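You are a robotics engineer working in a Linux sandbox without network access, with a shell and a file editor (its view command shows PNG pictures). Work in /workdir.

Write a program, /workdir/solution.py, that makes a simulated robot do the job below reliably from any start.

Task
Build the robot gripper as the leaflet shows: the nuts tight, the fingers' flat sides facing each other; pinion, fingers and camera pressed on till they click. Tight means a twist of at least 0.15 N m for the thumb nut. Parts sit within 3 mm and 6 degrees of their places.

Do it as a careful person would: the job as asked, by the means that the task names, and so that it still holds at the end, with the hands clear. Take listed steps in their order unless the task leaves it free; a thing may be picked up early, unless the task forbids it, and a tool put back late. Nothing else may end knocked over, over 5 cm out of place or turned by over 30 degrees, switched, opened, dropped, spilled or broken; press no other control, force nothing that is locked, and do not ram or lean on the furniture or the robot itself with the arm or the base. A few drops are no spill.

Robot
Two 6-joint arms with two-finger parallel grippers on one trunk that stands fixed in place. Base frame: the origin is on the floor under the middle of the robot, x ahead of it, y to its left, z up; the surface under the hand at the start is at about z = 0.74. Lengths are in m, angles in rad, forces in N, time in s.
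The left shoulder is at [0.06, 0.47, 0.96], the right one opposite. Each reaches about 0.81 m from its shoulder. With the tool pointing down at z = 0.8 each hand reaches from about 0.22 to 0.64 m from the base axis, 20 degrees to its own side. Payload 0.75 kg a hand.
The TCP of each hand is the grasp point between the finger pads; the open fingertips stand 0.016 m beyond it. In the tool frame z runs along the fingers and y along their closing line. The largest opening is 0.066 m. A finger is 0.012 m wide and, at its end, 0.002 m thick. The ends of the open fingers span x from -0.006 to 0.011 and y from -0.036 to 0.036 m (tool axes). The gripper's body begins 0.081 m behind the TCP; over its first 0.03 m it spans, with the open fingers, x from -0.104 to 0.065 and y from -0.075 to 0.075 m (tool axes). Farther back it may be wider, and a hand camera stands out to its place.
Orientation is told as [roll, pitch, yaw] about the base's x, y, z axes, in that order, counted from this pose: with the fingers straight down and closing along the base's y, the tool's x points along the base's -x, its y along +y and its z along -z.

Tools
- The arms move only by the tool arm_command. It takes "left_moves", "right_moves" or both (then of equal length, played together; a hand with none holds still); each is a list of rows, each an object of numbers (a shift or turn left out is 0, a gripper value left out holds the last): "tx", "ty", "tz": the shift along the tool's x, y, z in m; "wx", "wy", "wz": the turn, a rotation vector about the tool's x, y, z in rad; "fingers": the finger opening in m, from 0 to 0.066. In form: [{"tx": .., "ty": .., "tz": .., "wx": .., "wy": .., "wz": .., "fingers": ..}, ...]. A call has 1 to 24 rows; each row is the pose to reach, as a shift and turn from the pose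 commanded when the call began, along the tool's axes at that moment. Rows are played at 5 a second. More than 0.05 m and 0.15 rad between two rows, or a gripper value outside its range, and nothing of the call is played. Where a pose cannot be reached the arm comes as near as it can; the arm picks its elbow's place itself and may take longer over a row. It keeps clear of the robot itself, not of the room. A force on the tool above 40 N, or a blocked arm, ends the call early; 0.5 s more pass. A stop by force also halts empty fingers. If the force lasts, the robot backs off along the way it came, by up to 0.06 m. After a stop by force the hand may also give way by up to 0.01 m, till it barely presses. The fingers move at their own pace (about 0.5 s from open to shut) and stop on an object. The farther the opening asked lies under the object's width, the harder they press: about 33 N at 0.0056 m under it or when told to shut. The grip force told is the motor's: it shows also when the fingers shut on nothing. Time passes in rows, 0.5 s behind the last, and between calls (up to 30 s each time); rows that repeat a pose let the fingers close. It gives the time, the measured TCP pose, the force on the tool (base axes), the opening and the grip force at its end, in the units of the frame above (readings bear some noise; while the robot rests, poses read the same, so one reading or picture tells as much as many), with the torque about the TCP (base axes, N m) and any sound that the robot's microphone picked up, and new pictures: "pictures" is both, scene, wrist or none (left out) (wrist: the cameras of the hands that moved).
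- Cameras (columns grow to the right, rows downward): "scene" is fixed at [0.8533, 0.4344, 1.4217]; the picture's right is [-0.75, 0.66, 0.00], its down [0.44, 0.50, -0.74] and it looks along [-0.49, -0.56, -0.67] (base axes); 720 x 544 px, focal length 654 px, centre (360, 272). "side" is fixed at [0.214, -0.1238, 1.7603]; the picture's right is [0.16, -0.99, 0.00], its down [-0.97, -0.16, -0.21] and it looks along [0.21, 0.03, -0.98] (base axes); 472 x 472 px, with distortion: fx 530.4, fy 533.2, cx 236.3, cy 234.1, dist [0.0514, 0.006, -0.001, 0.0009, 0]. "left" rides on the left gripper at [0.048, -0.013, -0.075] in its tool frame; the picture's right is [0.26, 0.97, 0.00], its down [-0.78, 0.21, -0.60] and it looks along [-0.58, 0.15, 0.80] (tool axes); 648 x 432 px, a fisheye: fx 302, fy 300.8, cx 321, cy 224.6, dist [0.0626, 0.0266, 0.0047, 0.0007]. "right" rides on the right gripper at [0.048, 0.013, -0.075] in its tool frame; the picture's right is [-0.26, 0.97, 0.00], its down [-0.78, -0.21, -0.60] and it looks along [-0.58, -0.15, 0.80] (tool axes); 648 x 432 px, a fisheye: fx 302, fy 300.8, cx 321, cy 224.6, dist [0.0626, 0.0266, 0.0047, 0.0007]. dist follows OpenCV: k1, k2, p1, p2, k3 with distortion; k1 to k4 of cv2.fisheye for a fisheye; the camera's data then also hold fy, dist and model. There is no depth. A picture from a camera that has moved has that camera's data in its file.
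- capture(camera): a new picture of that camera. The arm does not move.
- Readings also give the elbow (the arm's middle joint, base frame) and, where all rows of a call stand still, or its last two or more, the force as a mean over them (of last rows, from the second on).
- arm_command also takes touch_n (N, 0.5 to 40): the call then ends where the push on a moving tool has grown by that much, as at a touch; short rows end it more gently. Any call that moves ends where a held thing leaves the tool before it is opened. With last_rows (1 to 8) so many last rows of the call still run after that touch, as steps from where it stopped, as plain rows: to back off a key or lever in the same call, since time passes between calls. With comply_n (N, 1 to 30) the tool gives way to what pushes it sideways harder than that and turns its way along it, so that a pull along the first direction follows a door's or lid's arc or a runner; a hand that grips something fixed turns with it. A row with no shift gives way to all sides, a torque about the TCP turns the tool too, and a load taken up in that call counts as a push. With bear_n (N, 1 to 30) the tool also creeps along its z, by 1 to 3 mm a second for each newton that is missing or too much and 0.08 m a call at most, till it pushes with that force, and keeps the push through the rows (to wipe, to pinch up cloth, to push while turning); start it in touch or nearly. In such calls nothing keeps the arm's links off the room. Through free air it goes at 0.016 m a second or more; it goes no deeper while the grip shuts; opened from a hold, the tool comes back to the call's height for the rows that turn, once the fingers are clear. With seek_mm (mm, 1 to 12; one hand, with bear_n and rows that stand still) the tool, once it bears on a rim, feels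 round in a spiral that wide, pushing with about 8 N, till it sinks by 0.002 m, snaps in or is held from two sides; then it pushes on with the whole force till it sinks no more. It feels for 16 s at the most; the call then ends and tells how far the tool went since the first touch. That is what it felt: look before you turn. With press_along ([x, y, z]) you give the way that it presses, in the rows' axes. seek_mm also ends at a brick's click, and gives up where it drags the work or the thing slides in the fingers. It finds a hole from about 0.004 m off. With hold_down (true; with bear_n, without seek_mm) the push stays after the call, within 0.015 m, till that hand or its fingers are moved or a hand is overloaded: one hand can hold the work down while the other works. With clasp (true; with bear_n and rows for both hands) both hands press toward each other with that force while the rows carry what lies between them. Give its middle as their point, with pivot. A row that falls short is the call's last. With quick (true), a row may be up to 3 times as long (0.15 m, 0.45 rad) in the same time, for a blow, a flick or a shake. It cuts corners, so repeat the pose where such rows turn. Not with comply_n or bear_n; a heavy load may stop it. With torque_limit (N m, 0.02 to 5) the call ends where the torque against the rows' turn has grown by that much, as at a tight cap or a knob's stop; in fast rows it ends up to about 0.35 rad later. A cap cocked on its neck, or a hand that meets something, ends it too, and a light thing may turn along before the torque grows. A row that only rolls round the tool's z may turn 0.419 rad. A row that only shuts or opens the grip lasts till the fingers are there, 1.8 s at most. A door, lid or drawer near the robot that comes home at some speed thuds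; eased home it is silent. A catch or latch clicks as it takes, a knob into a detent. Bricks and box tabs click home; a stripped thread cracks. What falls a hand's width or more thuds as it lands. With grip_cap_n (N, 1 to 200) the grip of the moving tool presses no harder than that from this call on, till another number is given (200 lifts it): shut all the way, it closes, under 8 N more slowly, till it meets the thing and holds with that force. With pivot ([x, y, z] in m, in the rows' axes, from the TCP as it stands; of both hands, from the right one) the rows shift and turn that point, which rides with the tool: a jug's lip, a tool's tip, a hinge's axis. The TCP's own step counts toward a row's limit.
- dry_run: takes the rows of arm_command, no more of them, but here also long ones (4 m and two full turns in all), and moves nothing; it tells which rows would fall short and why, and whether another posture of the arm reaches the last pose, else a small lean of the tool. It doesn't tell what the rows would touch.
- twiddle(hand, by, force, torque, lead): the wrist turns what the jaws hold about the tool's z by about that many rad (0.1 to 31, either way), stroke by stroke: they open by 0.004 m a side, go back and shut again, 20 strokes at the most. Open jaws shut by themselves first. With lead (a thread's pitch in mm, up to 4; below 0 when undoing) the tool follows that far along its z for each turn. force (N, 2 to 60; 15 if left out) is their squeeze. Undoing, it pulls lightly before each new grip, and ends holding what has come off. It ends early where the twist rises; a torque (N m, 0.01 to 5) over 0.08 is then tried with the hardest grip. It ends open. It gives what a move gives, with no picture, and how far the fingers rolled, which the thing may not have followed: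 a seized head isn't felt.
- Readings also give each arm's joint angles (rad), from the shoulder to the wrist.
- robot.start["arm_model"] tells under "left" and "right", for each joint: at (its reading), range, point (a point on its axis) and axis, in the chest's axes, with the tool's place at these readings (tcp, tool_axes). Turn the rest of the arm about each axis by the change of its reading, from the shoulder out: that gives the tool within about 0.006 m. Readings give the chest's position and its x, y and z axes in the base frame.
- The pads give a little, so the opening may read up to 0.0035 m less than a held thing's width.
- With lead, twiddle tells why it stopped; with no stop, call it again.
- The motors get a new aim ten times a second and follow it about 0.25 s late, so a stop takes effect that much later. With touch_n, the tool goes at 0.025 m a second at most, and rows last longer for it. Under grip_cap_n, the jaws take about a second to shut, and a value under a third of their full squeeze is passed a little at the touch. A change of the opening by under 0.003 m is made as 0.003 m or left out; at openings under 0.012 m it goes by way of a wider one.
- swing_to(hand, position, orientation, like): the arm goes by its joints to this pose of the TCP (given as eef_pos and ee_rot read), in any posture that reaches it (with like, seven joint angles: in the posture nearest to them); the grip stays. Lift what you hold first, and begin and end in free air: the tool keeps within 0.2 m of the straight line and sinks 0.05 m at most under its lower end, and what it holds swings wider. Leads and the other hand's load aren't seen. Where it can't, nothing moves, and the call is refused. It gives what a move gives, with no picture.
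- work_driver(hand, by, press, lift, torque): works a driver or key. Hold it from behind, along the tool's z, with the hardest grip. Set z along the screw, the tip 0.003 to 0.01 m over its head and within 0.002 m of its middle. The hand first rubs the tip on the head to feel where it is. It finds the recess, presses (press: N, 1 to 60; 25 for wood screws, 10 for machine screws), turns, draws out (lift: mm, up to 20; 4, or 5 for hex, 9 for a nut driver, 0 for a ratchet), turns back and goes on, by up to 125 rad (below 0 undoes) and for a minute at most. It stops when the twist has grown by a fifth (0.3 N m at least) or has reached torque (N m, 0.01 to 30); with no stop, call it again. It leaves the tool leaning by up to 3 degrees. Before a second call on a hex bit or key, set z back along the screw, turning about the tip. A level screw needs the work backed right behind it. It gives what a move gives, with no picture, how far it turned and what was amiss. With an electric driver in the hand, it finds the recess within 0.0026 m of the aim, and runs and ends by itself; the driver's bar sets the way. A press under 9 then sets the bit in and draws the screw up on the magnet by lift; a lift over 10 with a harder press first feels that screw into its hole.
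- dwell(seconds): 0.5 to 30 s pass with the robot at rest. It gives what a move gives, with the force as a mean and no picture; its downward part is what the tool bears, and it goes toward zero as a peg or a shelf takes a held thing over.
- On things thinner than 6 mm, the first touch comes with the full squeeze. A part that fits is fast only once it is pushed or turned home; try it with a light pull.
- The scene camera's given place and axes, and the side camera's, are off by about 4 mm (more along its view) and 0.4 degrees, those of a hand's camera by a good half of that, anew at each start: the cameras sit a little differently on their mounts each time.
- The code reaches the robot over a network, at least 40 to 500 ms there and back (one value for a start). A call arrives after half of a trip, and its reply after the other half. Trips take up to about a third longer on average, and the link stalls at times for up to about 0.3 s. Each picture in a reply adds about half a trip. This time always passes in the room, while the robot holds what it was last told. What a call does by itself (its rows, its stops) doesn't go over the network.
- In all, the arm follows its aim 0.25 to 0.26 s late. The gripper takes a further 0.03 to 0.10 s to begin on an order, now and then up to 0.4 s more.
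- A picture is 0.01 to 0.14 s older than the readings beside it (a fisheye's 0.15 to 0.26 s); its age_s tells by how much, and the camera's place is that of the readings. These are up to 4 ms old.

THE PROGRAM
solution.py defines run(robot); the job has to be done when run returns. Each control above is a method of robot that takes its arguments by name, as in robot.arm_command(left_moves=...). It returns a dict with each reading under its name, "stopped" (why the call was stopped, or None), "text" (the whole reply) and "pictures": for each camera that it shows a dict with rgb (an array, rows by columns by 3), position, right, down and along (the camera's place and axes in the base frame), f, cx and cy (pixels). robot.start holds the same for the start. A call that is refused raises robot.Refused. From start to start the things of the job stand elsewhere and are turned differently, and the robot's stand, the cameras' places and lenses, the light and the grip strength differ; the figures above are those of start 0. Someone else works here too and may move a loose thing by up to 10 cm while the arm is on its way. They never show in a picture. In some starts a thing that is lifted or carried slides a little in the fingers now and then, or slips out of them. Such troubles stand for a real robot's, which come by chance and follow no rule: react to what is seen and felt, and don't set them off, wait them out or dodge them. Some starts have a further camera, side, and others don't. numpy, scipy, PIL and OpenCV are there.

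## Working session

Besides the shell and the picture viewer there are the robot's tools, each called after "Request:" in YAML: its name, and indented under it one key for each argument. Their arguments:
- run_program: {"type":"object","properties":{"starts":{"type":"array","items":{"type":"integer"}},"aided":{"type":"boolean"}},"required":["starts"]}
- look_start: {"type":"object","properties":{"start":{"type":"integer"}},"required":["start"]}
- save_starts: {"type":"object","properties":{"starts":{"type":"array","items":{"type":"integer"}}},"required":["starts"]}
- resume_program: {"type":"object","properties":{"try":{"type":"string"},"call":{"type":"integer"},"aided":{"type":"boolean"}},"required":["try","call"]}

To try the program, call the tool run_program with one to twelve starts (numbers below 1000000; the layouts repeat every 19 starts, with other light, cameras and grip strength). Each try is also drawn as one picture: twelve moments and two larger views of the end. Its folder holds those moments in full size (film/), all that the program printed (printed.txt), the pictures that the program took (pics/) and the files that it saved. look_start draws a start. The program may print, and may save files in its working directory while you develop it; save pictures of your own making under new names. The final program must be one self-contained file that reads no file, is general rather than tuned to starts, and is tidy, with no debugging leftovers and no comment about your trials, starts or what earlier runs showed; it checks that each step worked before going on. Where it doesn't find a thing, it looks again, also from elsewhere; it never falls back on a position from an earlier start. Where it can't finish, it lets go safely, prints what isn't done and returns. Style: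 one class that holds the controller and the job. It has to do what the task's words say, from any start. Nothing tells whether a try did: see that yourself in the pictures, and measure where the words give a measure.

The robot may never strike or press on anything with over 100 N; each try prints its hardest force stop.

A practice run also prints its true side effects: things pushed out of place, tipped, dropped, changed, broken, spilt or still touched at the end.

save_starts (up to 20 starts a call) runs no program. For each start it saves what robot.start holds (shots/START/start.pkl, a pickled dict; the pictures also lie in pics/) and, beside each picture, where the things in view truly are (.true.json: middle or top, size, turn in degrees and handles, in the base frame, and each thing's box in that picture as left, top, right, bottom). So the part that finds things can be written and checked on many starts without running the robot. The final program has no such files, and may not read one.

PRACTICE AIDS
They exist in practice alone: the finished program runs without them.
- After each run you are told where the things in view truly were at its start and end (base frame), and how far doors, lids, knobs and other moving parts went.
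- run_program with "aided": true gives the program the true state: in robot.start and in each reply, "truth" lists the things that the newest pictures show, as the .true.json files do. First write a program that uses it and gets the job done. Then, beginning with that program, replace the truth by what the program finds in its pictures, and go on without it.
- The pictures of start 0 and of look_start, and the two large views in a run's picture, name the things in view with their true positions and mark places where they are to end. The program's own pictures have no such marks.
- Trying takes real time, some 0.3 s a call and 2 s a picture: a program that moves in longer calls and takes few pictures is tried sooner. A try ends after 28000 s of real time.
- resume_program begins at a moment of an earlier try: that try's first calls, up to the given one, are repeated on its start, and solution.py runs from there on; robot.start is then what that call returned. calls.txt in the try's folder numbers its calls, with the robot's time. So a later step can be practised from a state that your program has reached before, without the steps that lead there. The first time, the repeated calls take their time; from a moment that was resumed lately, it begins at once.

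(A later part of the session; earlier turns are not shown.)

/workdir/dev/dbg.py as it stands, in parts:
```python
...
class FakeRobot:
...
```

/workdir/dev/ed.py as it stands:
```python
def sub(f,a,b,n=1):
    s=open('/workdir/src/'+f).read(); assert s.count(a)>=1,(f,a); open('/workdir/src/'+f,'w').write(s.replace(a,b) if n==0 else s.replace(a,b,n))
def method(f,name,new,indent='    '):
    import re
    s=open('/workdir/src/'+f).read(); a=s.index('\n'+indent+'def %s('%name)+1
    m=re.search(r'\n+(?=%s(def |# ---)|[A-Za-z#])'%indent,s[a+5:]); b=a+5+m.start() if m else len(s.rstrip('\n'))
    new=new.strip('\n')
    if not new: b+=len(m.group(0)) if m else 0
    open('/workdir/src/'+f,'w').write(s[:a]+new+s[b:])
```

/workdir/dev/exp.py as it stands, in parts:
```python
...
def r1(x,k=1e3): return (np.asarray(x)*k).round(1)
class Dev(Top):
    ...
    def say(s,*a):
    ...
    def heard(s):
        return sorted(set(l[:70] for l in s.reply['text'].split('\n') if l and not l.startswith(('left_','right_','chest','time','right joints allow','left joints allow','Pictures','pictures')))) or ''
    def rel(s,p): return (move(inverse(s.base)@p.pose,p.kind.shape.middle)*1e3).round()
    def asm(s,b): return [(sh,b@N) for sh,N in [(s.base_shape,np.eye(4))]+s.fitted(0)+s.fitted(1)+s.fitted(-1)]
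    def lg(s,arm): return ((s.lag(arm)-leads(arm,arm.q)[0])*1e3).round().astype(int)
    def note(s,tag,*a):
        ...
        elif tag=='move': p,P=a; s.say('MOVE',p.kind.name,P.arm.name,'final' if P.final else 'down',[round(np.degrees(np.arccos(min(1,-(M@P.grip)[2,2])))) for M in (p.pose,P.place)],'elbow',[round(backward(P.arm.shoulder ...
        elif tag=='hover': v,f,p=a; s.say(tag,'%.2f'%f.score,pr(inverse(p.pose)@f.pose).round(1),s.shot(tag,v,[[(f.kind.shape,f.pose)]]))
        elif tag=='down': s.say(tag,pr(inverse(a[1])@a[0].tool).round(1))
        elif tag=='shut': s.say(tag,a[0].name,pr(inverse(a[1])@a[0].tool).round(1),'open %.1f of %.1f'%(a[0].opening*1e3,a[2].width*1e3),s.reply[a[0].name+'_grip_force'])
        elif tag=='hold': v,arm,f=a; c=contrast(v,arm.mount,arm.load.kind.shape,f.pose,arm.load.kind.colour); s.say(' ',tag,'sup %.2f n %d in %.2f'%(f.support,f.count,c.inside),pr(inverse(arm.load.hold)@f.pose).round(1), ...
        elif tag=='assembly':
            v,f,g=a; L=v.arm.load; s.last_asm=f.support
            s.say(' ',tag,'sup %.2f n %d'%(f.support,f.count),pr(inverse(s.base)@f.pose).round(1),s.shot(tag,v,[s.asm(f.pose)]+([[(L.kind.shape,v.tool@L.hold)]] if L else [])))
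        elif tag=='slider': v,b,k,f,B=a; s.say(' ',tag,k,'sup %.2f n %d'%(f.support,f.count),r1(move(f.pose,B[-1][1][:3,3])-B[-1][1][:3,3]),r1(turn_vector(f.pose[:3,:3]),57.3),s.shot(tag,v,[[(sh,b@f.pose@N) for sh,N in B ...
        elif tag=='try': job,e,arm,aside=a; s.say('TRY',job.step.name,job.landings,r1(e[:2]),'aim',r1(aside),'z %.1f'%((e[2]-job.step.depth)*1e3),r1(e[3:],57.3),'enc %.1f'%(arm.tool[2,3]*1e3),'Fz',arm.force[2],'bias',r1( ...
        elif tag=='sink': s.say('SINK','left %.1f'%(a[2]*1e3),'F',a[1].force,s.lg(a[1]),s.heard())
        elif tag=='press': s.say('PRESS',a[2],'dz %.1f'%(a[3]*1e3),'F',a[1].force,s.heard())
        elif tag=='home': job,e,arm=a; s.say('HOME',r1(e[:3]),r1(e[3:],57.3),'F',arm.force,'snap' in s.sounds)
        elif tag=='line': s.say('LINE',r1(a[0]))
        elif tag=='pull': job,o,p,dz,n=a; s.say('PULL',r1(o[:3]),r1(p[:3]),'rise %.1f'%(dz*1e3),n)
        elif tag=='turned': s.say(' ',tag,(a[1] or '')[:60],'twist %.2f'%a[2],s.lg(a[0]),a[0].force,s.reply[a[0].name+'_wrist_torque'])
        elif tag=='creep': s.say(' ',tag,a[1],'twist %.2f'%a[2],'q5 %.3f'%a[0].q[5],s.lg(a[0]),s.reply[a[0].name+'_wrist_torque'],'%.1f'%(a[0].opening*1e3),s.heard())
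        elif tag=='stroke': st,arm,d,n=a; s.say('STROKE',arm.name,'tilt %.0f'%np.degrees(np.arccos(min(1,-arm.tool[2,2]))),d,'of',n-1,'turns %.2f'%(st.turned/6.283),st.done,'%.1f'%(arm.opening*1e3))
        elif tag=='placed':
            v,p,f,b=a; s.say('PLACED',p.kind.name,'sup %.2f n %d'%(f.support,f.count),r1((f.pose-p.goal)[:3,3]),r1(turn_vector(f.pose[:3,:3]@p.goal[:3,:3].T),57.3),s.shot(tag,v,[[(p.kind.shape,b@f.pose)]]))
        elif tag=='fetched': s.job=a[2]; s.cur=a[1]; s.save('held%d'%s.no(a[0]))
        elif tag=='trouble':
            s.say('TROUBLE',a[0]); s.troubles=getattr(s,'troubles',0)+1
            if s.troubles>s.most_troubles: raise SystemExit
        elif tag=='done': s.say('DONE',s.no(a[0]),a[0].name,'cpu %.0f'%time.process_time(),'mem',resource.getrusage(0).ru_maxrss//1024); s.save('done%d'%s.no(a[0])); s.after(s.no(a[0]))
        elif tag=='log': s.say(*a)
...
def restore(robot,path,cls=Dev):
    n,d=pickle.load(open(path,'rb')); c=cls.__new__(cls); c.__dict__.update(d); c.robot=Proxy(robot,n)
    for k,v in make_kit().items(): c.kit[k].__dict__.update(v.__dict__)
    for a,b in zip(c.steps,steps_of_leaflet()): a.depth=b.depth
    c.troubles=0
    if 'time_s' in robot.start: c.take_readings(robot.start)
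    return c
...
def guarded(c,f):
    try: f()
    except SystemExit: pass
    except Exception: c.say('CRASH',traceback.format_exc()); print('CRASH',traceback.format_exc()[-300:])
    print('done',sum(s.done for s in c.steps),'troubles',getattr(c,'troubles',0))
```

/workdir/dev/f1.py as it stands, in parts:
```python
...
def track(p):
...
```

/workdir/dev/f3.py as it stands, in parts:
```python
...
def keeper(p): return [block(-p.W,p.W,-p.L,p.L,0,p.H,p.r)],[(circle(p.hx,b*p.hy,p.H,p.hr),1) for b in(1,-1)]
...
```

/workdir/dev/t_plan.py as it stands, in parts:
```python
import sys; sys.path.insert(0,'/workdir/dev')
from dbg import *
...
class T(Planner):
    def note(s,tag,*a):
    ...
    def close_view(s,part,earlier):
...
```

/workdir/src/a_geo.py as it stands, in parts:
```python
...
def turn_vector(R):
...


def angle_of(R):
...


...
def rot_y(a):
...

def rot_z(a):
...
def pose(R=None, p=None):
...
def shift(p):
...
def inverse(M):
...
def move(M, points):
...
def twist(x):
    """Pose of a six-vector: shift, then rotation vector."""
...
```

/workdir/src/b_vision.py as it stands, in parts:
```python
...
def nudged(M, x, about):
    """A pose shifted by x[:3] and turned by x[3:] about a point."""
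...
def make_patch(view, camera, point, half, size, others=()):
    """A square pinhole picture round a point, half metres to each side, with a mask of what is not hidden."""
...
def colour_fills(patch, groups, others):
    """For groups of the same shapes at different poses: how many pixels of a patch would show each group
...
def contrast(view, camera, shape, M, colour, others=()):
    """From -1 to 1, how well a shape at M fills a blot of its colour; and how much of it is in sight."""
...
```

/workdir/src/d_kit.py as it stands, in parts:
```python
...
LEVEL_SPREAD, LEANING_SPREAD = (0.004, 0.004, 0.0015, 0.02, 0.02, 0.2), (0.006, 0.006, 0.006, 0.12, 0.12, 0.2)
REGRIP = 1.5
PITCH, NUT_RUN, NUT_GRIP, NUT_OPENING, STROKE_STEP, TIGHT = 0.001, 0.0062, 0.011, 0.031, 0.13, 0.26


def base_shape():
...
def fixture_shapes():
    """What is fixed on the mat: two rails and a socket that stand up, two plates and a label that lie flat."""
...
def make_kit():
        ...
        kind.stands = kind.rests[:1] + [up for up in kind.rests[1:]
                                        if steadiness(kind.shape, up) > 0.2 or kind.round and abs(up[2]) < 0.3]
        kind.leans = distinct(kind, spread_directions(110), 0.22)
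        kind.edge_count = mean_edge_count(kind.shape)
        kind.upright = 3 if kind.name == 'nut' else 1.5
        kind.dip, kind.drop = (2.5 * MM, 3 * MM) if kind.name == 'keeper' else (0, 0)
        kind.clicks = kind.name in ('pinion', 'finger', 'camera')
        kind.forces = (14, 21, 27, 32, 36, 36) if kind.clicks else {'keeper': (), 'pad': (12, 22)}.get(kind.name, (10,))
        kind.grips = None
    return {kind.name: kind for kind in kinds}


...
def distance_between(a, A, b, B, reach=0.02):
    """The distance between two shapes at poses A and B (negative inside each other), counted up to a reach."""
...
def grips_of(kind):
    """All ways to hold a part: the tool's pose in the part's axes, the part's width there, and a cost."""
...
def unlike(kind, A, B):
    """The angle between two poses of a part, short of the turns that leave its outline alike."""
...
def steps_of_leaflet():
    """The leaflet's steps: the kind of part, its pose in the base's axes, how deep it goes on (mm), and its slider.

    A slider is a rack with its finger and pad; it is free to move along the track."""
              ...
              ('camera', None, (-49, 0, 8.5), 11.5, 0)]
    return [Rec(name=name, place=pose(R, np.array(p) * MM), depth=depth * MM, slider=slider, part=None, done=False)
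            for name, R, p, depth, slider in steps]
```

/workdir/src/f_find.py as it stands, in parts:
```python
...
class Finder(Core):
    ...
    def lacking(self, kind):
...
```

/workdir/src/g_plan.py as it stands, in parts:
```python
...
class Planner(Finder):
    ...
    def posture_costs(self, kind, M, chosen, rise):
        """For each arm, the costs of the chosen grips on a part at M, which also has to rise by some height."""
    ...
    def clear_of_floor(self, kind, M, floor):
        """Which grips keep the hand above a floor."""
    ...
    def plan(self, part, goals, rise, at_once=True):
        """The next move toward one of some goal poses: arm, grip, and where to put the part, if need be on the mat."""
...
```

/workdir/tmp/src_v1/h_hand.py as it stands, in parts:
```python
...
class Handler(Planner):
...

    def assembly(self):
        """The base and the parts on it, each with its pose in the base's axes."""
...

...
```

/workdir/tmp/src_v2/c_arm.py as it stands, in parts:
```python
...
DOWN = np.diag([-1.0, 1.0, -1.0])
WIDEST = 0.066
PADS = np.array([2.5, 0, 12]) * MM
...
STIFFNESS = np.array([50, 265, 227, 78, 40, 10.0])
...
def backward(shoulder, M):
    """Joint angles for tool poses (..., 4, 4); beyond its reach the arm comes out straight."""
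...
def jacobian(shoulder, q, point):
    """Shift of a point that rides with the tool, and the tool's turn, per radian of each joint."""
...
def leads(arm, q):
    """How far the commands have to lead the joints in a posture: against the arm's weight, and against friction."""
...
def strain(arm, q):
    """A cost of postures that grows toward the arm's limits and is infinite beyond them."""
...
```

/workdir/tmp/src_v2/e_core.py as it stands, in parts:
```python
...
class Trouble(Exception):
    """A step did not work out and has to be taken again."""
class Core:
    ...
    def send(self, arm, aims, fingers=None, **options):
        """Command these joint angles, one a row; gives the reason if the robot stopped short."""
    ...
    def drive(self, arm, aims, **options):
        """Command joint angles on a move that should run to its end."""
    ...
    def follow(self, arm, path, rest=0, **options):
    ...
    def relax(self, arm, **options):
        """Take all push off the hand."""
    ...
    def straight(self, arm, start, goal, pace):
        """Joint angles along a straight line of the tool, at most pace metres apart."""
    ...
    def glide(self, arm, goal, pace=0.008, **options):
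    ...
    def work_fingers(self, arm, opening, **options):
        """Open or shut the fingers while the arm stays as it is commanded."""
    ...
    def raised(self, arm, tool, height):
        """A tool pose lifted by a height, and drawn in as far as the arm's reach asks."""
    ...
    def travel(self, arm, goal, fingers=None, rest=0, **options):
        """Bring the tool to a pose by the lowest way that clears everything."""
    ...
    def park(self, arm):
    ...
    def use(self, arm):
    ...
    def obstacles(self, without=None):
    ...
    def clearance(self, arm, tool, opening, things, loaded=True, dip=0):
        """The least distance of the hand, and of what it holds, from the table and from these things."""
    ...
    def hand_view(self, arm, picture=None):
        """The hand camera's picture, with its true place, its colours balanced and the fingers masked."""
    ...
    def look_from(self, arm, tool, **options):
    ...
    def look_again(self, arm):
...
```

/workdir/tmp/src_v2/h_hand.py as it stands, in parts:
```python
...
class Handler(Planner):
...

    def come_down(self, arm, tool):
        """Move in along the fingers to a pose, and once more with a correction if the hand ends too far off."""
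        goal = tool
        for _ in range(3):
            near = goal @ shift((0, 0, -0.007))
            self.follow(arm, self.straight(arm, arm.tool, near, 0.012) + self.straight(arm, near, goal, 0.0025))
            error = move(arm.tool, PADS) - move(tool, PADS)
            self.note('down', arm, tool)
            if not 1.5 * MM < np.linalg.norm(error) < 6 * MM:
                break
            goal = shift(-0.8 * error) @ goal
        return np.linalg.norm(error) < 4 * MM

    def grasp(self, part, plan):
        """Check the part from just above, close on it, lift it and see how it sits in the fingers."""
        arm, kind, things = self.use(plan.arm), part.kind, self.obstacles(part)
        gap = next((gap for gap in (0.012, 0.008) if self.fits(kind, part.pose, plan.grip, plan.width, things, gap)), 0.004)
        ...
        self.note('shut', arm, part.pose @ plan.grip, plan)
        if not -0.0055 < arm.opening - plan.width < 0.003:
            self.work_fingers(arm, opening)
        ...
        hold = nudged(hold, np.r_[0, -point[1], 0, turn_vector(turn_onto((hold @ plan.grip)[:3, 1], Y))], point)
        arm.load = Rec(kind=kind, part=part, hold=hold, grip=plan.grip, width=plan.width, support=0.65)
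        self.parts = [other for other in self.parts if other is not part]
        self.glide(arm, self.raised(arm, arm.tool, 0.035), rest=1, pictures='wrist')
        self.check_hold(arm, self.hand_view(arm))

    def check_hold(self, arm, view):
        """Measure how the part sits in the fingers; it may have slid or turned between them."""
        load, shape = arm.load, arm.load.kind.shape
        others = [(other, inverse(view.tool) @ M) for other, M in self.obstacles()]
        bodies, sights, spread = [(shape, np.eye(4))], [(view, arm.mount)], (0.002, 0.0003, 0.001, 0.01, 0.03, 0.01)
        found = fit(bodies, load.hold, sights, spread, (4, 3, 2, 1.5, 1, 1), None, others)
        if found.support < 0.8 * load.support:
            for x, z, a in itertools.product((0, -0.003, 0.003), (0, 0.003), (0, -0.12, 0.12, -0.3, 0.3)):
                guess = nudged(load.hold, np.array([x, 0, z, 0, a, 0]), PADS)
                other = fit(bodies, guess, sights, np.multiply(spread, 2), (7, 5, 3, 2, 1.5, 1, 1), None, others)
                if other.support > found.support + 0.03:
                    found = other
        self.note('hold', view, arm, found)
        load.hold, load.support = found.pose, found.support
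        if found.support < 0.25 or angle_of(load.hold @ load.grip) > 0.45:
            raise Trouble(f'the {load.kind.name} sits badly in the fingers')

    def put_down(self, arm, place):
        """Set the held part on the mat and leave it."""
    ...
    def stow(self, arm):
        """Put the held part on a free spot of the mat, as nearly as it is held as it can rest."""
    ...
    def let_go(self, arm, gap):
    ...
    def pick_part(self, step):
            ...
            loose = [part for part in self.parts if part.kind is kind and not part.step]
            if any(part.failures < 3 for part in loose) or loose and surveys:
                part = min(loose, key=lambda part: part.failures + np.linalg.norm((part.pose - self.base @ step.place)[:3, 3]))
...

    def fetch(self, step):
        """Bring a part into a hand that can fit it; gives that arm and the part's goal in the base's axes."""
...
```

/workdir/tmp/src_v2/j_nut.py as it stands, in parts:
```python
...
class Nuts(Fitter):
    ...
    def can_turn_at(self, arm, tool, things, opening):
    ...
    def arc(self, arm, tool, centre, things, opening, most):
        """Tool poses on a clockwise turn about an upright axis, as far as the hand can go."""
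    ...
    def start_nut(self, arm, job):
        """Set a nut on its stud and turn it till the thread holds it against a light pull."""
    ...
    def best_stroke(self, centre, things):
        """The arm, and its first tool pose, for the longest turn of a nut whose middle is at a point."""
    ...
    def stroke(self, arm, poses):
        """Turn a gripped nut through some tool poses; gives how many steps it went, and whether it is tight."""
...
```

```bash
cd /workdir; cat > tmp/e1.py <<'E'
import sys; sys.path.insert(0,'/workdir/dev')
from ed import *
f='h_hand.py'
method(f,'come_down','''
    def come_down(self, arm, tool):
        """Move in along the fingers to a pose, and anew with a correction if the hand ends too far off."""
        goal = tool
        for attempt in range(3):
            if attempt:
                self.glide(arm, goal @ shift((0, 0, -0.025)), rest=1)
            near = goal @ shift((0, 0, -0.007))
            self.follow(arm, self.straight(arm, arm.tool, near, 0.012) + self.straight(arm, near, goal, 0.0025))
            error = move(arm.tool, PADS) - move(tool, PADS)
            self.note('down', arm, tool)
            if not 2 * MM < np.linalg.norm(error) < 7 * MM:
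                break
            goal = shift(-0.5 * error) @ goal
        return np.linalg.norm(error) < 4 * MM
''')
sub(f,"< arm.opening - plan.width < 0.003:","< arm.opening - plan.width < 0.001:")
sub(f,"width=plan.width, support=0.65)","width=plan.width, support=0.65, fast_at=None)")
method(f,'check_hold','''
    def check_hold(self, arm, view):
        """Measure how the part sits in the fingers; it may have slid or turned between them."""
        load, shape = arm.load, arm.load.kind.shape
        others = [(other, inverse(view.tool) @ M) for other, M in self.obstacles()]
        bodies, sights, spread = [(shape, np.eye(4))], [(view, arm.mount)], (0.002, 0.0003, 0.001, 0.01, 0.03, 0.01)
        fits = [fit(bodies, load.hold, sights, spread, (4, 3, 2, 1.5, 1, 1), None, others)]
        if fits[0].support < 0.8 * load.support:
            for x, z, a in itertools.product((0, -0.003, 0.003), (0, -0.004, 0.004), (0, -0.12, 0.12, -0.3, 0.3)):
                guess = nudged(load.hold, np.array([x, 0, z, 0, a, 0]), PADS)
                fits.append(fit(bodies, guess, sights, np.multiply(spread, 2), (7, 5, 3, 2, 1.5, 1, 1), None, others))
        found = max(fits, key=lambda item: item.support + 0.03 * (item is fits[0]) - 0.3 * angle_of(inverse(load.hold) @ item.pose)
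                    + 0.4 * contrast(view, arm.mount, shape, item.pose, load.kind.colour).inside)
        self.note('hold', view, arm, found)
        load.hold, load.support = found.pose, found.support
        if found.support < 0.25 or angle_of(load.hold @ load.grip) > 0.45:
            raise Trouble(f'the {load.kind.name} sits badly in the fingers')
''')
sub(f,"if any(part.failures < 3 for part in loose) or loose and surveys:","if loose and (surveys or not self.lacking(kind) and any(part.failures < 3 for part in loose)):")
E
python tmp/e1.py
cat > src/i_fit.py <<'E'
from h_hand import *


class Fitter(Handler):

    # ------------------------------------------------------------ watching the work

    def on_slider(self, slider):
        """The fitted parts that ride on one of the racks, or for 0 those that are fixed on the base."""
        return [step.part for step in self.steps if step.part and step.slider == slider]

    def assembly(self, *without):
        """The base and the fitted parts, with their poses in the base's axes."""
        return [(self.base_shape, np.eye(4))] + [(step.part.kind.shape, step.part.place) for step in self.steps
                                                 if step.part and not any(step.part is part for part in without)]

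    def held(self, view, base):
        """What the hand of a view holds, with its pose in the base's axes."""
        load = view.arm.load
        return [(load.kind.shape, inverse(base) @ view.tool @ load.hold)] if load else []

    def set_place(self, part, offset):
        part.place = shift(offset) @ part.goal
        part.pose = self.base @ part.place

    def sight_assembly(self, view, guess):
        """The pose of the base by a picture of it and of the parts that are fixed on it."""
        sliding = self.on_slider(-1) + self.on_slider(1)
        others = [(shape, guess @ N) for shape, N in self.held(view, guess) + [(part.kind.shape, part.place) for part in sliding]]
        bodies, sights = self.assembly(*sliding), [(view, view.camera)]
        found = fit(bodies, guess, sights, np.repeat([0.002, 0.01], 3), (5, 4, 3, 2, 1.5, 1, 1), None, others)
        if found.support < 0.45:
            for start in [self.base] + [shift(0.003 * way) @ guess for way in (X, -X, Y, -Y, UP)]:
                other = fit(bodies, start, sights, np.repeat([0.003, 0.03], 3), (7, 5, 3, 2, 1.5, 1, 1), None, others)
                found = max(found, other, key=lambda item: item.support)
        self.note('assembly', view, found, guess)
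        return found.pose

    def slid_by(self, slider):
        """How far along the track a rack is known to be from its place."""
        return sum((part.place - part.goal)[1, 3] for part in self.on_slider(slider)[:1])

    def sight_slider(self, view, base, slider):
        """The displacement of a rack, with what is on it, from its place; None if the picture does not show it."""
        group, camera, ys = self.on_slider(slider), inverse(base) @ view.camera, slider * np.arange(-13, 11) * MM
        bodies, others = [(part.kind.shape, part.goal) for part in group], self.assembly(*group) + self.held(view, base)
        patch = make_patch(view, camera, move(group[0].goal, group[0].kind.shape.middle), 0.048, 100)
        counts, sums = colour_fills(patch, [[(shape, shift(Y * y) @ N) for shape, N in bodies] for y in ys], others)
        best = np.argmax(sums - 1.5 * np.abs(ys - self.slid_by(slider)) / MM)
        found = fit(bodies, shift(Y * ys[best]), [(view, camera)], (0.0004, 0.0015, 0.0004, 0.004, 0.008, 0.01),
                    (3, 2, 1.5, 1, 1), None, others)
        self.note('slider', view, base, slider, found, bodies, ys[best], counts[best], sums[best])
        if sums[best] < 30 + 0.25 * counts[best]:
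            return None
        for part in group:
            self.set_place(part, Y * (move(found.pose, PEG * (1, slider, 1))[1] - PEG[1] * slider))
        return found.pose

    def sight_part(self, view, base, part):
        """By a picture: whether a fitted part is there at all, and whether it sits where it should."""
        shape, camera, others = part.kind.shape, inverse(base) @ view.camera, self.assembly(part)
        found = fit([(shape, np.eye(4))], part.place, [(view, camera)], np.repeat([0.002, 0.03], 3), (5, 4, 3, 2, 1.5, 1, 1),
                    None, others)
        patch = make_patch(view, camera, move(found.pose, shape.middle), 1.1 * shape.radius, 64)
        (count,), (total,) = colour_fills(patch, [[(shape, found.pose)]], others)
        off = np.linalg.norm(move(found.pose, shape.middle) - move(part.place, shape.middle))
        there = found.support + 0.4 * total / (count + 30) > 0.5 and found.count > 30
        self.note('placed', view, part, found, base, total / (count + 30))
        return there, there and off < 3 * MM and unlike(part.kind, found.pose, part.place) < 0.1 + 0.1 * part.kind.round

    def check_part(self, part, views, strictly=True):
        """Tell by these views, and if they leave doubt by further ones, whether a fitted part is on its place."""
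        for k in range(3):
            if k == len(views):
                views.append(self.close_view(part, views))
            base = self.sight_assembly(views[k], self.base)
            for slider in filter(self.on_slider, (-1, 1)):
                self.sight_slider(views[k], base, slider)
            if self.sight_part(views[k], base, part)[strictly]:
                return True
        return False

    def confirm(self, step, views):
        """Count a fitted part as loose again if it is not seen on its place."""
        part = step.part
        if not self.check_part(part, views, not part.kind.clicks and step.name != 'nut' and step.doubts < 2):
            part.step, step.part, step.done = None, None, False
            step.doubts += 1
            raise Trouble(f'the {step.name} is not on its place')

    def observe(self, arm, job):
        """From the last picture: how far the held part is from its goal, in the base's axes."""
        view = self.hand_view(arm)
        self.check_hold(arm, view)
        job.base = self.sight_assembly(view, job.base)
        if job.step.slider and self.on_slider(job.step.slider):
            seen, mouth = self.sight_slider(view, job.base, job.step.slider), job.place[:3, 3] + UP * job.step.depth
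            way = Y * self.slid_by(job.step.slider) if seen is None else move(seen, mouth) - mouth
            job.goal = shift(way * (1, 1, 0)) @ job.place
        return self.misplacement(arm, job)

    def misplacement(self, arm, job):
        at = inverse(job.base) @ arm.tool @ arm.load.hold
        return np.r_[at[:3, 3] - job.goal[:3, 3], turn_vector(at[:3, :3] @ job.goal[:3, :3].T)]

    # ------------------------------------------------------------ fitting a part

    def joints_for(self, arm, job, offset):
        """The joint angles that put the held part at an offset from its goal, by what was learnt so far."""
        M = shift(offset) @ job.goal
        return backward(arm.shoulder, self.base @ nudged(M, job.bias, M[:3, 3]) @ inverse(arm.load.hold))

    def push(self, arm, force):
        """The lead of the joints that makes the hand press its part down with a force."""
        return -force * jacobian(arm.shoulder, arm.q, (arm.tool @ arm.load.hold)[:3, 3])[2] / STIFFNESS

    def land(self, arm, job, aside, high, low, in_air=False):
        """Hop to one height over the goal and come down to another, each joint always from the same side; learn from it."""
        top, end = (self.joints_for(arm, job, np.r_[aside, height]) for height in (high, low))
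        (sag, friction), level = leads(arm, end), np.array([1, 0, 0, 1, 0, 1])
        drag = friction * np.where(level, 1, np.sign(end - top))
        rise = backward(arm.shoulder, shift((0, 0, max(0, high - self.misplacement(arm, job)[2]))) @ arm.tool)
        aims = [rise + sag - drag * (1 - level)] * 2 + [top + sag - drag * (1 + level)]
        n = int((high - low) / 0.002) + 1
        aims += [top + (end - top) * k / n + sag + drag * (1 - 3 * level * max(0, 1 - k / 3)) for k in range(1, n + 1)]
        meant, hold = shift(np.r_[aside, low]) @ job.goal, arm.load.hold
        self.drive(arm, aims + aims[-1:], pictures='wrist')
        off = self.observe(arm, job)
        at = inverse(job.base) @ arm.tool @ hold
        error = np.r_[(at - meant)[:3, 3] * (1, 1, in_air), turn_vector(at[:3, :3] @ meant[:3, :3].T)]
        limit = np.repeat([0.008, 0.06], 3)
        job.bias = np.clip(job.bias - error * max(0.35, 0.8 / (1 + job.landings / 2)), -limit, limit)
        job.landings += 1
        self.note('try', job, off, arm, aside)
        return off

    def approach(self, arm, job):
        """Bring the held part just over its goal; gives how far it is from that goal."""
        depth, at_goal = job.step.depth, self.base @ job.goal @ inverse(arm.load.hold)
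        self.travel(arm, shift((0, 0, depth + 0.018)) @ at_goal, rest=1, pictures='wrist')
        self.observe(arm, job)
        if not np.isfinite(strain(arm, self.joints_for(arm, job, UP * depth))):
            raise Trouble(f'the {job.step.name} cannot reach its place as it is held')
        return self.land(arm, job, (0, 0), depth + 0.015, depth + 0.007, True)

    def likely_spots(self, misses):
        """Where to try next, beside where the goal is seen: the likeliest spot that the misses so far leave."""
        steps = np.linspace(-2.5, 2.5, 21) * MM
        grid = np.stack(np.meshgrid(steps, steps), -1)
        chance = np.exp(-0.5 * (grid ** 2).sum(-1) / (0.7 * MM) ** 2)
        for miss in misses:
            chance *= 1 - 0.7 * np.exp(-0.5 * ((grid - miss) ** 2).sum(-1) / (0.45 * MM) ** 2)
        return grid.reshape(-1, 2)[cv2.GaussianBlur(chance, (0, 0), 2).argmax()]

    def engage(self, arm, job):
        """Set the part down on its place again and again till it goes in, and let it sink; gives the height left."""
        depth = job.step.depth
        while job.landings < 45:
            off = self.land(arm, job, self.likely_spots(job.misses), depth + 0.007, depth - 0.006)
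            if self.has_clicked(job):
                return 0
            if off[2] < depth - 0.0022 and np.hypot(*off[:2]) < job.kind.play:
                left = self.sink(arm, job, off[2])
                if left < off[2] - 0.003 or left < job.kind.drop + 0.003 or self.has_clicked(job):
                    return left
            job.misses.append(off[:2])
        raise Trouble(f'the {job.step.name} does not go on')

    def has_clicked(self, job):
        return job.kind.clicks and 'snap' in self.sounds

    def sink(self, arm, job, height):
        """Lower a part that has gone in till it meets something; gives the height left."""
        start, whole = arm.tool, height - job.kind.drop + (0 if job.kind.drop else 0.003)
        stages = max(1, int(np.ceil(whole / 0.007)))
        for k in range(stages):
            a, b = (shift(-UP * max(whole, 0) * i / stages) @ start for i in (k, k + 1))
            self.follow(arm, self.straight(arm, a, b, 0.002), rest=1)
            if arm.tool[2, 3] - b[2, 3] > 0.0045:
                break
        self.note('sink', job, arm, height - start[2, 3] + arm.tool[2, 3])
        return height - start[2, 3] + arm.tool[2, 3]

    def press(self, arm, job, left):
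        """Press the part home, harder stage by stage till it clicks if it is one that does; tells whether it is home."""
        start, lead = arm.tool, self.lag(arm) - leads(arm, arm.q)[0]
        for force in job.kind.forces:
            if self.has_clicked(job) or arm.force[2] > 32 or (start - arm.tool)[2, 3] > max(left, 0) + 0.004:
                break
            q = backward(arm.shoulder, shift(UP * (arm.tool - start)[2, 3]) @ start)
            before, lead = lead, self.push(arm, force)
            stopped = self.send(arm, [q + leads(arm, q)[0] + before + (lead - before) * share for share in (0.4, 0.7, 1, 1)])
            self.note('press', job, arm, force, (arm.tool - start)[2, 3])
            if stopped:
                break
        self.relax(arm, pictures='wrist')
        if job.kind.clicks:
            return self.has_clicked(job)
        off = self.observe(arm, job)
        self.note('home', job, off, arm)
        return -0.004 < off[2] < job.kind.drop + 0.0035 and np.hypot(*off[:2]) < job.kind.play

    def fit_part(self, step):
        arm, goal = self.fetch(step)
        arm.load.job = Rec(step=step, kind=arm.load.kind, base=self.base, place=goal, goal=goal, bias=np.r_[UP * 0.0015, 0, 0, 0],
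                           landings=0, misses=[], caught=False)
        self.note('fetched', step, arm, arm.load.job)
        self.finish_part(arm, arm.load.job)

    def finish_part(self, arm, job):
        self.sounds = ''
        if job.step.name == 'nut':
            return self.start_nut(arm, job)
        self.approach(arm, job)
        if not any(self.press(arm, job, self.engage(arm, job)) for _ in range(3)):
            raise Trouble(f'the {job.step.name} does not go home')
        self.leave(arm, job)
        self.glide(arm, self.raised(arm, arm.tool, 0.02), fingers=WIDEST, rest=1, pictures='wrist')
        self.confirm(job.step, [self.hand_view(arm)])

    def leave(self, arm, job):
        """Let go of a part that is on its place."""
        part, step = arm.load.part, job.step
        gap = next((gap for gap in (0.005, 0.003) if self.clearance(
            arm, arm.tool, min(WIDEST, arm.load.width + 2 * gap), self.obstacles(), False) > MM), 0.002)
        offset = Y * self.slid_by(step.slider) + UP * NUT_RUN * (step.name == 'nut')
        part.step, step.part, part.goal = step, part, job.place
        try:
            self.let_go(arm, gap)
        finally:
            self.set_place(part, offset)

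    # ------------------------------------------------------------ the racks' places along the track

    def straddle(self, point, opening):
        """The arm, and its tool's pose, whose fingers stand best to both sides of a point along the track."""
        options, things = [], self.obstacles()
        for arm, yaw, tilt in itertools.product(self.arms, (0, np.pi), (0, 0.15, -0.15, 0.3, -0.3, 0.45, -0.45, 0.6, -0.6)):
            R = rot_z(yaw) @ DOWN @ rot_y(tilt)
            tool = self.base @ pose(R, point - R @ PADS)
            cost = strain(arm, backward(arm.shoulder, np.array([tool, shift(UP * 0.05) @ tool]))).max() + 2 * tilt ** 2
            options.append((cost + 0.1 * arm.parked, arm, tool))
        for cost, arm, tool in sorted(options, key=lambda option: option[0]):
            if np.isfinite(cost) and self.clearance(arm, tool, opening, things) > 0.5 * MM:
                return arm, tool
        raise Trouble('no hand has room to shift the rack')

    def align_slider(self, slider):
        """Nudge a rack along the track to its place, with one closing finger of an empty hand."""
        half = 0.009 if len(self.on_slider(slider)) > 1 else 0.0048
        for _ in range(6):
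            y = self.slid_by(slider)
            if abs(y) < SLIDER_PLAY:
                return
            way, step = -np.sign(y), min(abs(y), 0.006)
            target, opening = PEG * (1, slider, 1) + Y * (y + way * step), 2 * (half + step + 0.006)
            arm, tool = self.straddle(target + Y * way * 0.002, opening)
            view = self.look_from(arm, tool @ shift((0, 0, -0.025)), fingers=opening)
            base = self.sight_assembly(view, self.base)
            self.sight_slider(view, base, slider)
            if abs(self.slid_by(slider) - y) > 0.0015 or abs(self.slid_by(slider)) < SLIDER_PLAY:
                continue
            if not self.come_down(arm, shift(move(self.base, target) - move(self.base, target) + move(base, target) - move(self.base, target)) @ tool):
                raise Trouble('the hand met something beside the rack')
            base = self.sight_assembly(self.look_again(arm), base)
            ahead = way * (move(inverse(base) @ arm.tool, PADS) - target)[1]
            self.work_fingers(arm, 2 * (half + max(ahead, 0.001)))
            self.note('nudge', arm, y, ahead)
            self.work_fingers(arm, opening)
            for part in self.on_slider(slider):
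                self.set_place(part, Y * (y + way * step))
            self.glide(arm, arm.tool @ shift((0, 0, -0.025)), rest=1, pictures='wrist')
            view = self.hand_view(arm)
            self.sight_slider(view, self.sight_assembly(view, base), slider)
        if abs(self.slid_by(slider)) > 2 * SLIDER_PLAY:
            raise Trouble('a rack does not stay on its place')
E
python - <<'E'
import sys; sys.path.insert(0,'/workdir/dev')
from ed import *
sub('i_fit.py',"shift(move(self.base, target) - move(self.base, target) + move(base, target) - move(self.base, target))","shift(move(base, target) - move(self.base, target))")
sub('h_hand.py',"fast_at=None","job=None")
sub('d_kit.py',"REGRIP = 1.5\n","REGRIP = 1.5\nPEG, SLIDER_PLAY = np.array([0, 32, 74.5]) * MM, 1.2 * MM\n")
sub('d_kit.py',"        kind.grips = None\n","        kind.play = (8 if kind.name == 'rack' else 2.8) * MM\n        kind.grips = None\n")
sub('d_kit.py',"part=None, done=False)","part=None, done=False,\n                doubts=0, turned=0)")
E
cat tmp/plan.txt | grep -v -i "warn\|arccos"
```

```text
start 1: pinion[l27>75 c4.3 4s] nut[r0>0 l7>7 c0.1 16s] 64s
start 11: pinion[FAIL 5s] nut[r7>7 l60>29 c2.0 13s] nut[r14>14 l0>0 c0.0 12s] 84s
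start 12: rack[FAIL 1s] 73s
stock 14 16 12s
   track score 1.16 sup 0.89 [11. -2. -3.] tilt 0 true 0
   keeper score 1.04 sup 0.65 [ 9. -3. -2.] tilt 0 true 0
   keeper score 1.10 sup 0.79 [ 8. -2. -2.] tilt 0 true 0
   pinion score 0.87 sup 0.73 [10. -3. -2.] tilt 0 true 0
start 14: rack[r15>37 r31>67 c4.4 3s] 79s
stock 16 16 7s
   rack score 0.97 sup 0.62 [10.  6. -2.] tilt 13 true 11
   rack score 0.95 sup 0.62 [11.  7. -2.] tilt 44 true 42
   finger score 0.95 sup 0.56 [ 8.  5. -1.] tilt 0 true 0
   finger score 0.86 sup 0.70 [ 8.  5. -1.] tilt 0 true 0
   nut score 0.87 sup 0.77 [10.  4. -0.] tilt 43 true 43
start 16: nut[r0>0 c0.0 13s] nut[r0>0 c0.0 14s] 101s
stock 17 16 9s
start 17: pad[FAIL 3s] 66s
```

```bash
cd /workdir; cat > tmp/e2.py <<'E'
import sys; sys.path.insert(0,'/workdir/dev')
from ed import *
f='j_nut.py'
method(f,'start_nut','''
    def start_nut(self, arm, job):
        """Set a nut on its stud and turn it in a little; once the thread may have taken, it is not lifted again."""
        step, things = job.step, self.obstacles()
        centre = move(self.base @ step.place, UP * step.depth)

        def merit(place):
            tool = self.base @ shift(UP * step.depth) @ place @ inverse(arm.load.hold)
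            if not self.can_turn_at(arm, tool, things, NUT_OPENING):
                return -np.inf
            high = backward(arm.shoulder, shift(UP * 0.015) @ tool)
            return STROKE_STEP * len(self.arc(arm, tool, centre, things, NUT_OPENING, 14)) - 3 * strain(arm, high)

        job.place = job.goal = max([job.place] + list(step.place @ job.kind.alike), key=merit)
        off = self.approach(arm, job)
        job.caught = off[2] < step.depth + 0.0015 and np.hypot(*off[:2]) < 2 * MM
        while job.landings < 16:
            if not job.caught:
                off = self.land(arm, job, (0, 0), step.depth + 0.007, step.depth - 0.005)
            job.caught = np.hypot(*off[:2]) < 2.2 * MM
            if job.caught:
                start = shift(-job.base[:3, :3] @ (off[:3] - UP * (step.depth - 0.003))) @ arm.tool
                poses = [start] + self.arc(arm, start, (start @ arm.load.hold)[:3, 3], things, NUT_OPENING, 18)
                self.follow(arm, backward(arm.shoulder, np.array(poses)), rest=1, pictures='wrist')
                off = self.observe(arm, job)
                self.note('started', job, off, len(poses) - 1)
                job.caught = np.hypot(*off[:2]) < 2.2 * MM
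                if job.caught:
                    step.turned = STROKE_STEP * (len(poses) - 1)
                    self.relax(arm)
                    return self.leave(arm, job)
                self.follow(arm, backward(arm.shoulder, np.array(poses[::-1])))
        raise Trouble('the nut does not take on its stud')
''')
method(f,'tighten','''
    def tighten(self, step):
        """Turn a nut that has taken on its stud down, stroke by stroke, till it holds a firm twist."""
        nut, things = step.part, self.obstacles(step.part)
        arm, first = self.best_stroke(move(self.base @ step.place, UP * (NUT_GRIP + 0.003)), things)
        first = inverse(self.base @ step.place @ shift(UP * (NUT_GRIP + 0.003))) @ first
        view = self.look_from(arm, self.base @ step.place @ shift(UP * 0.03) @ first @ shift((0, 0, -0.015)), fingers=NUT_OPENING)
        base, poses, most = self.sight_assembly(view, self.base), [], step.turned + 12 * 2 * np.pi
        if not self.sight_part(view, base, nut)[0]:
            self.confirm(step, [])
            self.travel(self.use(arm), view.tool, fingers=NUT_OPENING)
        base = shift(move(base, step.place[:3, 3]) - move(self.base, step.place[:3, 3])) @ self.base
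        while step.turned < most:
            seat = base @ shift(nut.place[:3, 3] + UP * NUT_GRIP)
            if poses:
                back = [M for M in poses[::-1] if angle_of(M @ inverse(poses[0])) > STROKE_STEP / 2]
                self.follow(arm, backward(arm.shoulder, np.array(back + [seat @ first] * 2)))
            elif not self.come_down(arm, seat @ first):
                raise Trouble('the hand met something beside the nut')
            self.work_fingers(arm, 0)
            if not 0.016 < arm.opening < 0.0235:
                raise Trouble('the fingers did not close on the nut as they should')
            poses = [seat @ first] + self.arc(arm, seat @ first, seat[:3, 3], things, NUT_OPENING, 40)
            done, tight = self.stroke(arm, poses)
            step.turned += STROKE_STEP * done
            self.set_place(nut, UP * max(0, NUT_RUN - 0.9 * PITCH * step.turned / (2 * np.pi)))
            self.note('stroke', step, arm, done, len(poses), tight)
            self.relax(arm)
            self.work_fingers(arm, NUT_OPENING)
            if tight:
                self.glide(arm, arm.tool @ shift((0, 0, -0.035)), rest=1, pictures='wrist')
                return self.check_nut(step, self.hand_view(arm))
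            poses = poses[:done + 1]
        raise Trouble('the nut does not get tight')

    def check_nut(self, step, view):
        """A nut that takes a firm twist is tight only if it has come down on the keeper."""
        known = step.part.place[2, 3] - step.part.goal[2, 3]
        self.set_place(step.part, np.zeros(3))
        if not self.check_part(step.part, [view]) and (known > 2 * MM or step.doubts < 2):
            step.doubts += 1
            self.set_place(step.part, UP * max(known, 2 * MM))
            raise Trouble('the nut has not come down')
''')
E
python tmp/e2.py
cat > src/k_job.py <<'E'
from j_nut import *


class Job(Nuts):

    # ------------------------------------------------------------ the job

    def recover(self):
        """Get the hands clear and empty after a step went wrong."""
        for arm in self.arms:
            job = arm.load and arm.load.job
            if job and (job.caught or self.has_clicked(job)):
                self.leave(arm, job)
            elif arm.load:
                arm.load.job = None
                self.glide(arm, self.raised(arm, arm.tool, 0.035))
                self.stow(arm)
            elif not arm.parked:
                self.work_fingers(arm, min(WIDEST, arm.opening + 0.012))
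                self.glide(arm, self.raised(arm, arm.tool @ shift((0, 0, -0.025)), 0.01))

    def persist(self, action, *arguments):
        """Try something till it works, with the hands cleared after each failure."""
        for attempt in range(10):
            try:
                if attempt:
                    self.recover()
                action(*arguments)
                return True
            except (Trouble, self.robot.Refused, ValueError, IndexError, StopIteration, cv2.error) as trouble:
                self.note('trouble', trouble)
                self.trouble = trouble
        return False

    def take_step(self, step):
        if not step.part:
            self.fit_part(step)
        if step.name == 'nut':
            self.tighten(step)
        for slider in (-1, 1):
            self.align_slider(slider)
        step.done = True

    def review(self):
        """Look once more at the parts that could still have come off or slid, and put them right."""
        for step in self.steps:
            if step.name in ('pad', 'finger') and step.done:
                self.confirm(step, [])
                self.align_slider(step.slider)

    def build(self):
        while not all(step.done for step in self.steps):
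            step = next(step for step in self.steps if not step.done)
            if not self.persist(self.take_step, step):
                return False
            self.note('done', step)
            if all(step.done for step in self.steps) and not self.persist(self.review):
                return False
        return True

    def withdraw(self):
        for arm in self.arms:
            if not arm.parked or arm.load:
                self.park(arm)

    def run(self):
        built = self.persist(self.calibrate) and self.persist(self.survey)
        self.note('ready')
        self.finish(built and self.build())

    def finish(self, built):
        if not built:
            left = ', '.join(step.name for step in self.steps if not step.done) or 'the last check'
            print(f'Not done: {left} ({self.trouble}).')
            self.persist(self.recover)
        self.persist(self.withdraw)
E
python - <<'E'
import sys; sys.path.insert(0,'/workdir/dev')
from ed import *
sub('e_core.py',"        self.sounds = ''\n","        self.sounds, self.trouble = '', None\n")
s=open('/workdir/dev/exp.py').read()
s=s.replace("""v,b,k,f,B=a; s.say(' ',tag,k,'sup %.2f n %d'%(f.support,f.count),r1(move(f.pose,B[-1][1][:3,3])-B[-1][1][:3,3]),""","""v,b,k,f,B,y,cn,sm=a; s.say(' ',tag,k,'y %.0f fill %.0f/%d sup %.2f n %d'%(y*1e3,sm,cn,f.support,f.count),r1(move(f.pose,PEG*(1,k,1))-PEG*(1,k,1)),""")
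s=s.replace("[(s.base_shape,np.eye(4))]+s.fitted(0)+s.fitted(1)+s.fitted(-1)]","s.assembly()]")
s=s.replace("""        elif tag=='line': s.say('LINE',r1(a[0]))
""","""        elif tag=='nudge': s.say('NUDGE',a[0].name,r1(a[1]),'ahead',r1(a[2]),'open',r1(a[0].opening),s.heard())
""")
s=s.replace("""        elif tag=='pull': job,o,p,dz,n=a; s.say('PULL',r1(o[:3]),r1(p[:3]),'rise %.1f'%(dz*1e3),n)
""","""        elif tag=='started': s.say('STARTED',r1(a[1][:3]),a[2],s.heard())
""")
s=s.replace("st,arm,d,n=a; s.say('STROKE'","st,arm,d,n,tight=a; s.say('STROKE'").replace("(st.turned/6.283),st.done,","(st.turned/6.283),tight,")
s=s.replace("""v,p,f,b=a; s.say('PLACED',p.kind.name,'sup %.2f n %d'%(f.support,f.count),r1((f.pose-p.goal)[:3,3]),""","""v,p,f,b,fill=a; s.say('PLACED',p.kind.name,'sup %.2f n %d fill %.2f'%(f.support,f.count,fill),r1(move(f.pose,p.kind.shape.middle)-move(p.place,p.kind.shape.middle)),""")
s=s.replace("s.job=a[2]; s.cur=a[1]; s.save","s.save")
s=s.replace("s.say('TROUBLE',a[0]);","s.say('TROUBLE',a[0] if isinstance(a[0],Trouble) else 'EXC '+traceback.format_exc());")
s=s.replace("a.depth=b.depth\n","a.depth=b.depth; a.__dict__.setdefault('doubts',0); a.__dict__.setdefault('turned',0)\n    c.base_shape,c.base_red=base_shape(); c.fixtures=fixture_shapes(); c.trouble=None\n")
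s=s.replace("if l and not l.startswith(('left_','right_','chest','time','right joints allow'","if l and not l.startswith(('left_','right_','chest','time','stops so far','right joints allow'")
s=s.replace("getattr(c,'troubles',0))","getattr(c,'troubles',0),'calls',c.robot.n,'time %.0f'%c.reply['time_s'])")
s+='''
def go_on(c):
    def f():
        for arm in c.arms:
            if arm.load and arm.load.job:
                try: c.finish_part(arm,arm.load.job)
                except Trouble as e: c.note('trouble',e); c.persist(c.recover)
        c.finish(c.build())
    guarded(c,f)
'''
open('/workdir/dev/exp.py','w').write(s)
E
cat tmp/plan.txt | grep -v -i "warn\|arccos" | tail -n +17; grep -n "ck " runs/033_start0/log.txt | tr '\n' ' '
```

```text
stock 17 16 9s
start 17: pad[FAIL 3s] 66s
stock 2 16 9s
   MISSING fingertip pad [0.594, -0.362, 0.749] 90
start 2: 91s
stock 3 16 6s
start 3: nut[r0>0 c0.0 14s] nut[r8>59 c4.2 9s] 92s
19:[31 98] ck ready 31 35:[49 160] ck held0 49 52:[60 182] ck done0 60 53:[61 186] inspect track 1.21 rival 0.96 tilt 0 [-116.  215.    8.] #19 54:[61 186] MOVE track right final [22, 23] elbow [np.float64(0.59), np.float64(1.21)] w 60 [0. 0. 8.] 59:[65 196] ck held1 65 64:[67 203] TRY track 1 [-1.3 -1.8] aim [0. 0.] z 1.4 [-0.4  0.5 -0.1] enc 836.6 Fz 2.6 bias [1.1 1.4 2.9]  67:[68 206] TRY track 2 [2.3 1.9] aim [0. 0.] z 0.6 [ 0.2 -0.6 -0.5] enc 835.7 Fz 6.1 bias [-0.1  0.4  2.9]  70:[69 210] TRY track 3 [-0.2  0.6] aim [0. 0.] z -3.2 [-0.1  0.4  0.3] enc 831.9 Fz 2.1 bias [-0.1  0.2  2.9]  77:[78 223] PLACED track sup 0.88 n 812 [-0.1  0.2  0. ] [-0.2  0.6  0. ] #33 78:[78 223] DONE 1 track cpu 37 mem 225 79:[78 223] ck done1 78 86:[84 245] ck held2 84 179:[119 344] ck done2 119 180:[121 351] inspect rack 0.94 rival 0.56 tilt 13 [-134.  -58.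   13.] #97 181:[121 351] MOVE rack right final [6, 8] elbow [np.float64(1.77), np.float64(0.82)] w 20 [ 0. 10. 13.] 187:[126 362] ck held3 126 192:[128 367] TRY rack 1 [ 1.1 -0. ] aim [0. 0.] z 5.0 [0.1 0.7 0.2] enc 836.4 Fz 2.2 bias [-0.9 -0.   0.1]  195:[129 371] TRY rack 2 [-0.4  0.6] aim [0. 0.] z -5.1 [-0.2 -0.1  0. ] enc 826.7 Fz 2.6 bias [-0.7 -0.4  0.1]  214:[140 387] PLACED rack sup 0.64 n 258 [0.5 1.1 0.6] [ 0.5 -2.1 -0.8] #117 215:[140 387] DONE 3 rack cpu 52 mem 225 216:[140 387] ck done3 140 217:[141 390] inspect rack 1.01 rival 0.62 tilt 13 [-104. -323.   13.] #118 218:[141 390] MOVE rack right final [6, 8] elbow [np.float64(2.11), np.float64(0.8)] w 20 [ 0. 10. 13.] 223:[145 401] ck held4 145 228:[147 409] TRY rack 1 [-0.8 -0. ] aim [0. 0.] z 5.5 [ 0.5 -0.3 -0.1] enc 836.3 Fz 2.3 bias [ 0.5  0.1 -0.2]  231:[148 412] TRY rack 2 [0.1 1.2] aim [0. 0.] z -4.7 [-0.  -0.2  0.4] enc 826.0 Fz 2.9 bias [ 0.3 -0.5 -0.2]  245:[157 426] PLACED rack sup 0.78 n 232 [0.3 0.6 0.7] [ 0.5 -0.6  0.3] #134 246:[157 426] DONE 4 rack cpu 57 mem 225 247:[157 426] ck done4 157 263:[175 477] ck held5 175 279:[184 498] ck done5 184 295:[204 565] ck held6 204 311:[212 581] ck done6 212 318:[218 601] ck held7 218 373:[314 856] ck done7 314 381:[320 872] ck held8 320 422:[387 1070] ck done8 387 429:[393 1089] ck held9 393 472:[463 1298] ck done9 463 479:[469 1318] ck held10 469 515:[531 1510] ck done10 531 522:[536 1522] ck held11 536 560:[552 1556] ck done11 552 567:[558 1573] ck held12 558 651:[612 1702] ck held12 612 728:[642 1769] ck done12 642 737:[649 1787] ck held13 649 775:[665 1818] ck done13 665 785:[672 1835] ck held14 672 812:[686 1865] ck done14 686 829:[705 1915] ck held15 705 847:[716 1937] ck done15 716 
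```

```bash
cd /workdir; cat > dev/t_fail.py <<'E'
import sys; sys.path.insert(0,'/workdir/dev')
from dbg import *
class T(Planner):
    def note(s,tag,*a):
        if tag=='plan': s.cost=a
def load_fail(n,k):
    base,parts,place,depth=pickle.load(open('/workdir/tmp/fail_%d_%s.pkl'%(n,k),'rb')); c=T(FakeRobot(n)); c.base=base
    c.parts=[Rec(kind=c.kit[k],pose=M,step=None,shunned=[],failures=0) for k,M,_ in parts]
    return c,next(p for p,x in zip(c.parts,parts) if x[2]),place,depth
if __name__=='__main__':
  for a in sys.argv[1:]:
    n,k=a.split(':'); c,part,place,depth=load_fail(int(n),k); kind=part.kind
    print(a,'mid',(move(inverse(c.base)@part.pose,kind.shape.middle)*1e3).round(),'up in part',part.pose[2,:3].round(2),'z axis',part.pose[:3,2].round(2),'dist',[round(np.linalg.norm((part.pose[:3,3]-a.shoulder)[:2]),3) for a in c.arms],'pos',part.pose[:3,3].round(3))
    G=grips_of(kind); ch=np.flatnonzero(c.clear_of_floor(kind,part.pose,c.base[2,3]-MAT_THICKNESS)); C=c.posture_costs(kind,part.pose,ch,0.02)
    ok=ch[np.isfinite(C.min(0))]; things=c.obstacles(part); fit_=[g for g in ok if c.fits(kind,part.pose,G.poses[g],G.widths[g],things,0.004)]
    print(' floor',len(ch),'reach',len(ok),'fits',len(fit_))
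    print(' clear',np.unique([round(c.clearance(None,part.pose@G.poses[g],G.widths[g]+0.008,things,False)*1e3,1) for g in ok])[-8:], 'table only',np.unique([round(c.clearance(None,part.pose@G.poses[g],G.widths[g]+0.008,[],False)*1e3,1) for g in ok])[-4:])
    print(' near',[(getattr(next((p.kind for p in c.parts if p.pose is M),None),'name','fix'),round(distance_between(kind.shape,part.pose,s,M,0.05)*1e3)) for s,M in things if distance_between(kind.shape,part.pose,s,M,0.05)<0.04])
    for g in fit_[:10]: print('  ',(move(G.poses[g],PADS)*1e3).round(),G.widths[g],'tilt %.0f'%np.degrees(np.arccos(-(part.pose@G.poses[g])[2,2])))
E
python dev/t_fail.py 11:pinion 12:rack 17:pad; python - <<'E'
import cv2,numpy as np
ims=[cv2.imread(f'/workdir/shots/{n}/pics/000_scene.png') for n in (11,12,17,2)]
cv2.imwrite('/workdir/tmp/a.png',np.vstack([np.hstack(ims[:2]),np.hstack(ims[2:])]))
E
```

```text
11:pinion mid [ 96. 379.  -0.] up in part [-0.41 -0.89 -0.19] z axis [ 0.78  0.6  -0.19] dist [np.float64(1.064), np.float64(0.494)] pos [0.55 0.47 0.75]
 floor 135 reach 115 fits 59
 clear [3.7 3.8 3.9 4.2 4.3 4.4 4.6 5.1] table only [4.3 4.4 4.6 5.1]
 near []
   [0. 0. 6.] 0.02 tilt 42
   [0. 0. 6.] 0.02 tilt 43
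   [ 0. -0.  6.] 0.02 tilt 35
   [0. 0. 6.] 0.02 tilt 35
   [0. 0. 6.] 0.02 tilt 27
   [-0.  0.  6.] 0.02 tilt 28
   [0. 0. 6.] 0.02 tilt 20
   [0. 0. 6.] 0.02 tilt 21
   [0. 0. 6.] 0.02 tilt 13
   [0. 0. 6.] 0.02 tilt 15
12:rack mid [68. 18. 13.] up in part [ 0.23 -0.    0.97] z axis [-0.19  0.11  0.97] dist [np.float64(0.645), np.float64(0.662)] pos [ 0.51 -0.01  0.75]
 floor 158 reach 43 fits 0
 clear [-7.2 -7.1 -6.9 -6.7 -6.6 -6.5 -6.3 -5.9] table only [15.3 15.4 15.5 15.8]
 near [('track', 17), ('rack', 24), ('servo', 22), ('pinion', 31), ('fix', 10)]
17:pad mid [133. -24.  -4.] up in part [ 0.  1. -0.] z axis [ 1.    0.09 -0.  ] dist [np.float64(0.685), np.float64(0.722)] pos [ 0.58 -0.03  0.74]
 floor 36 reach 5 fits 0
 clear [-21.2 -19.  -18.8 -17.5 -17.3] table only [-3.   2.   2.2  2.8]
 near []
```

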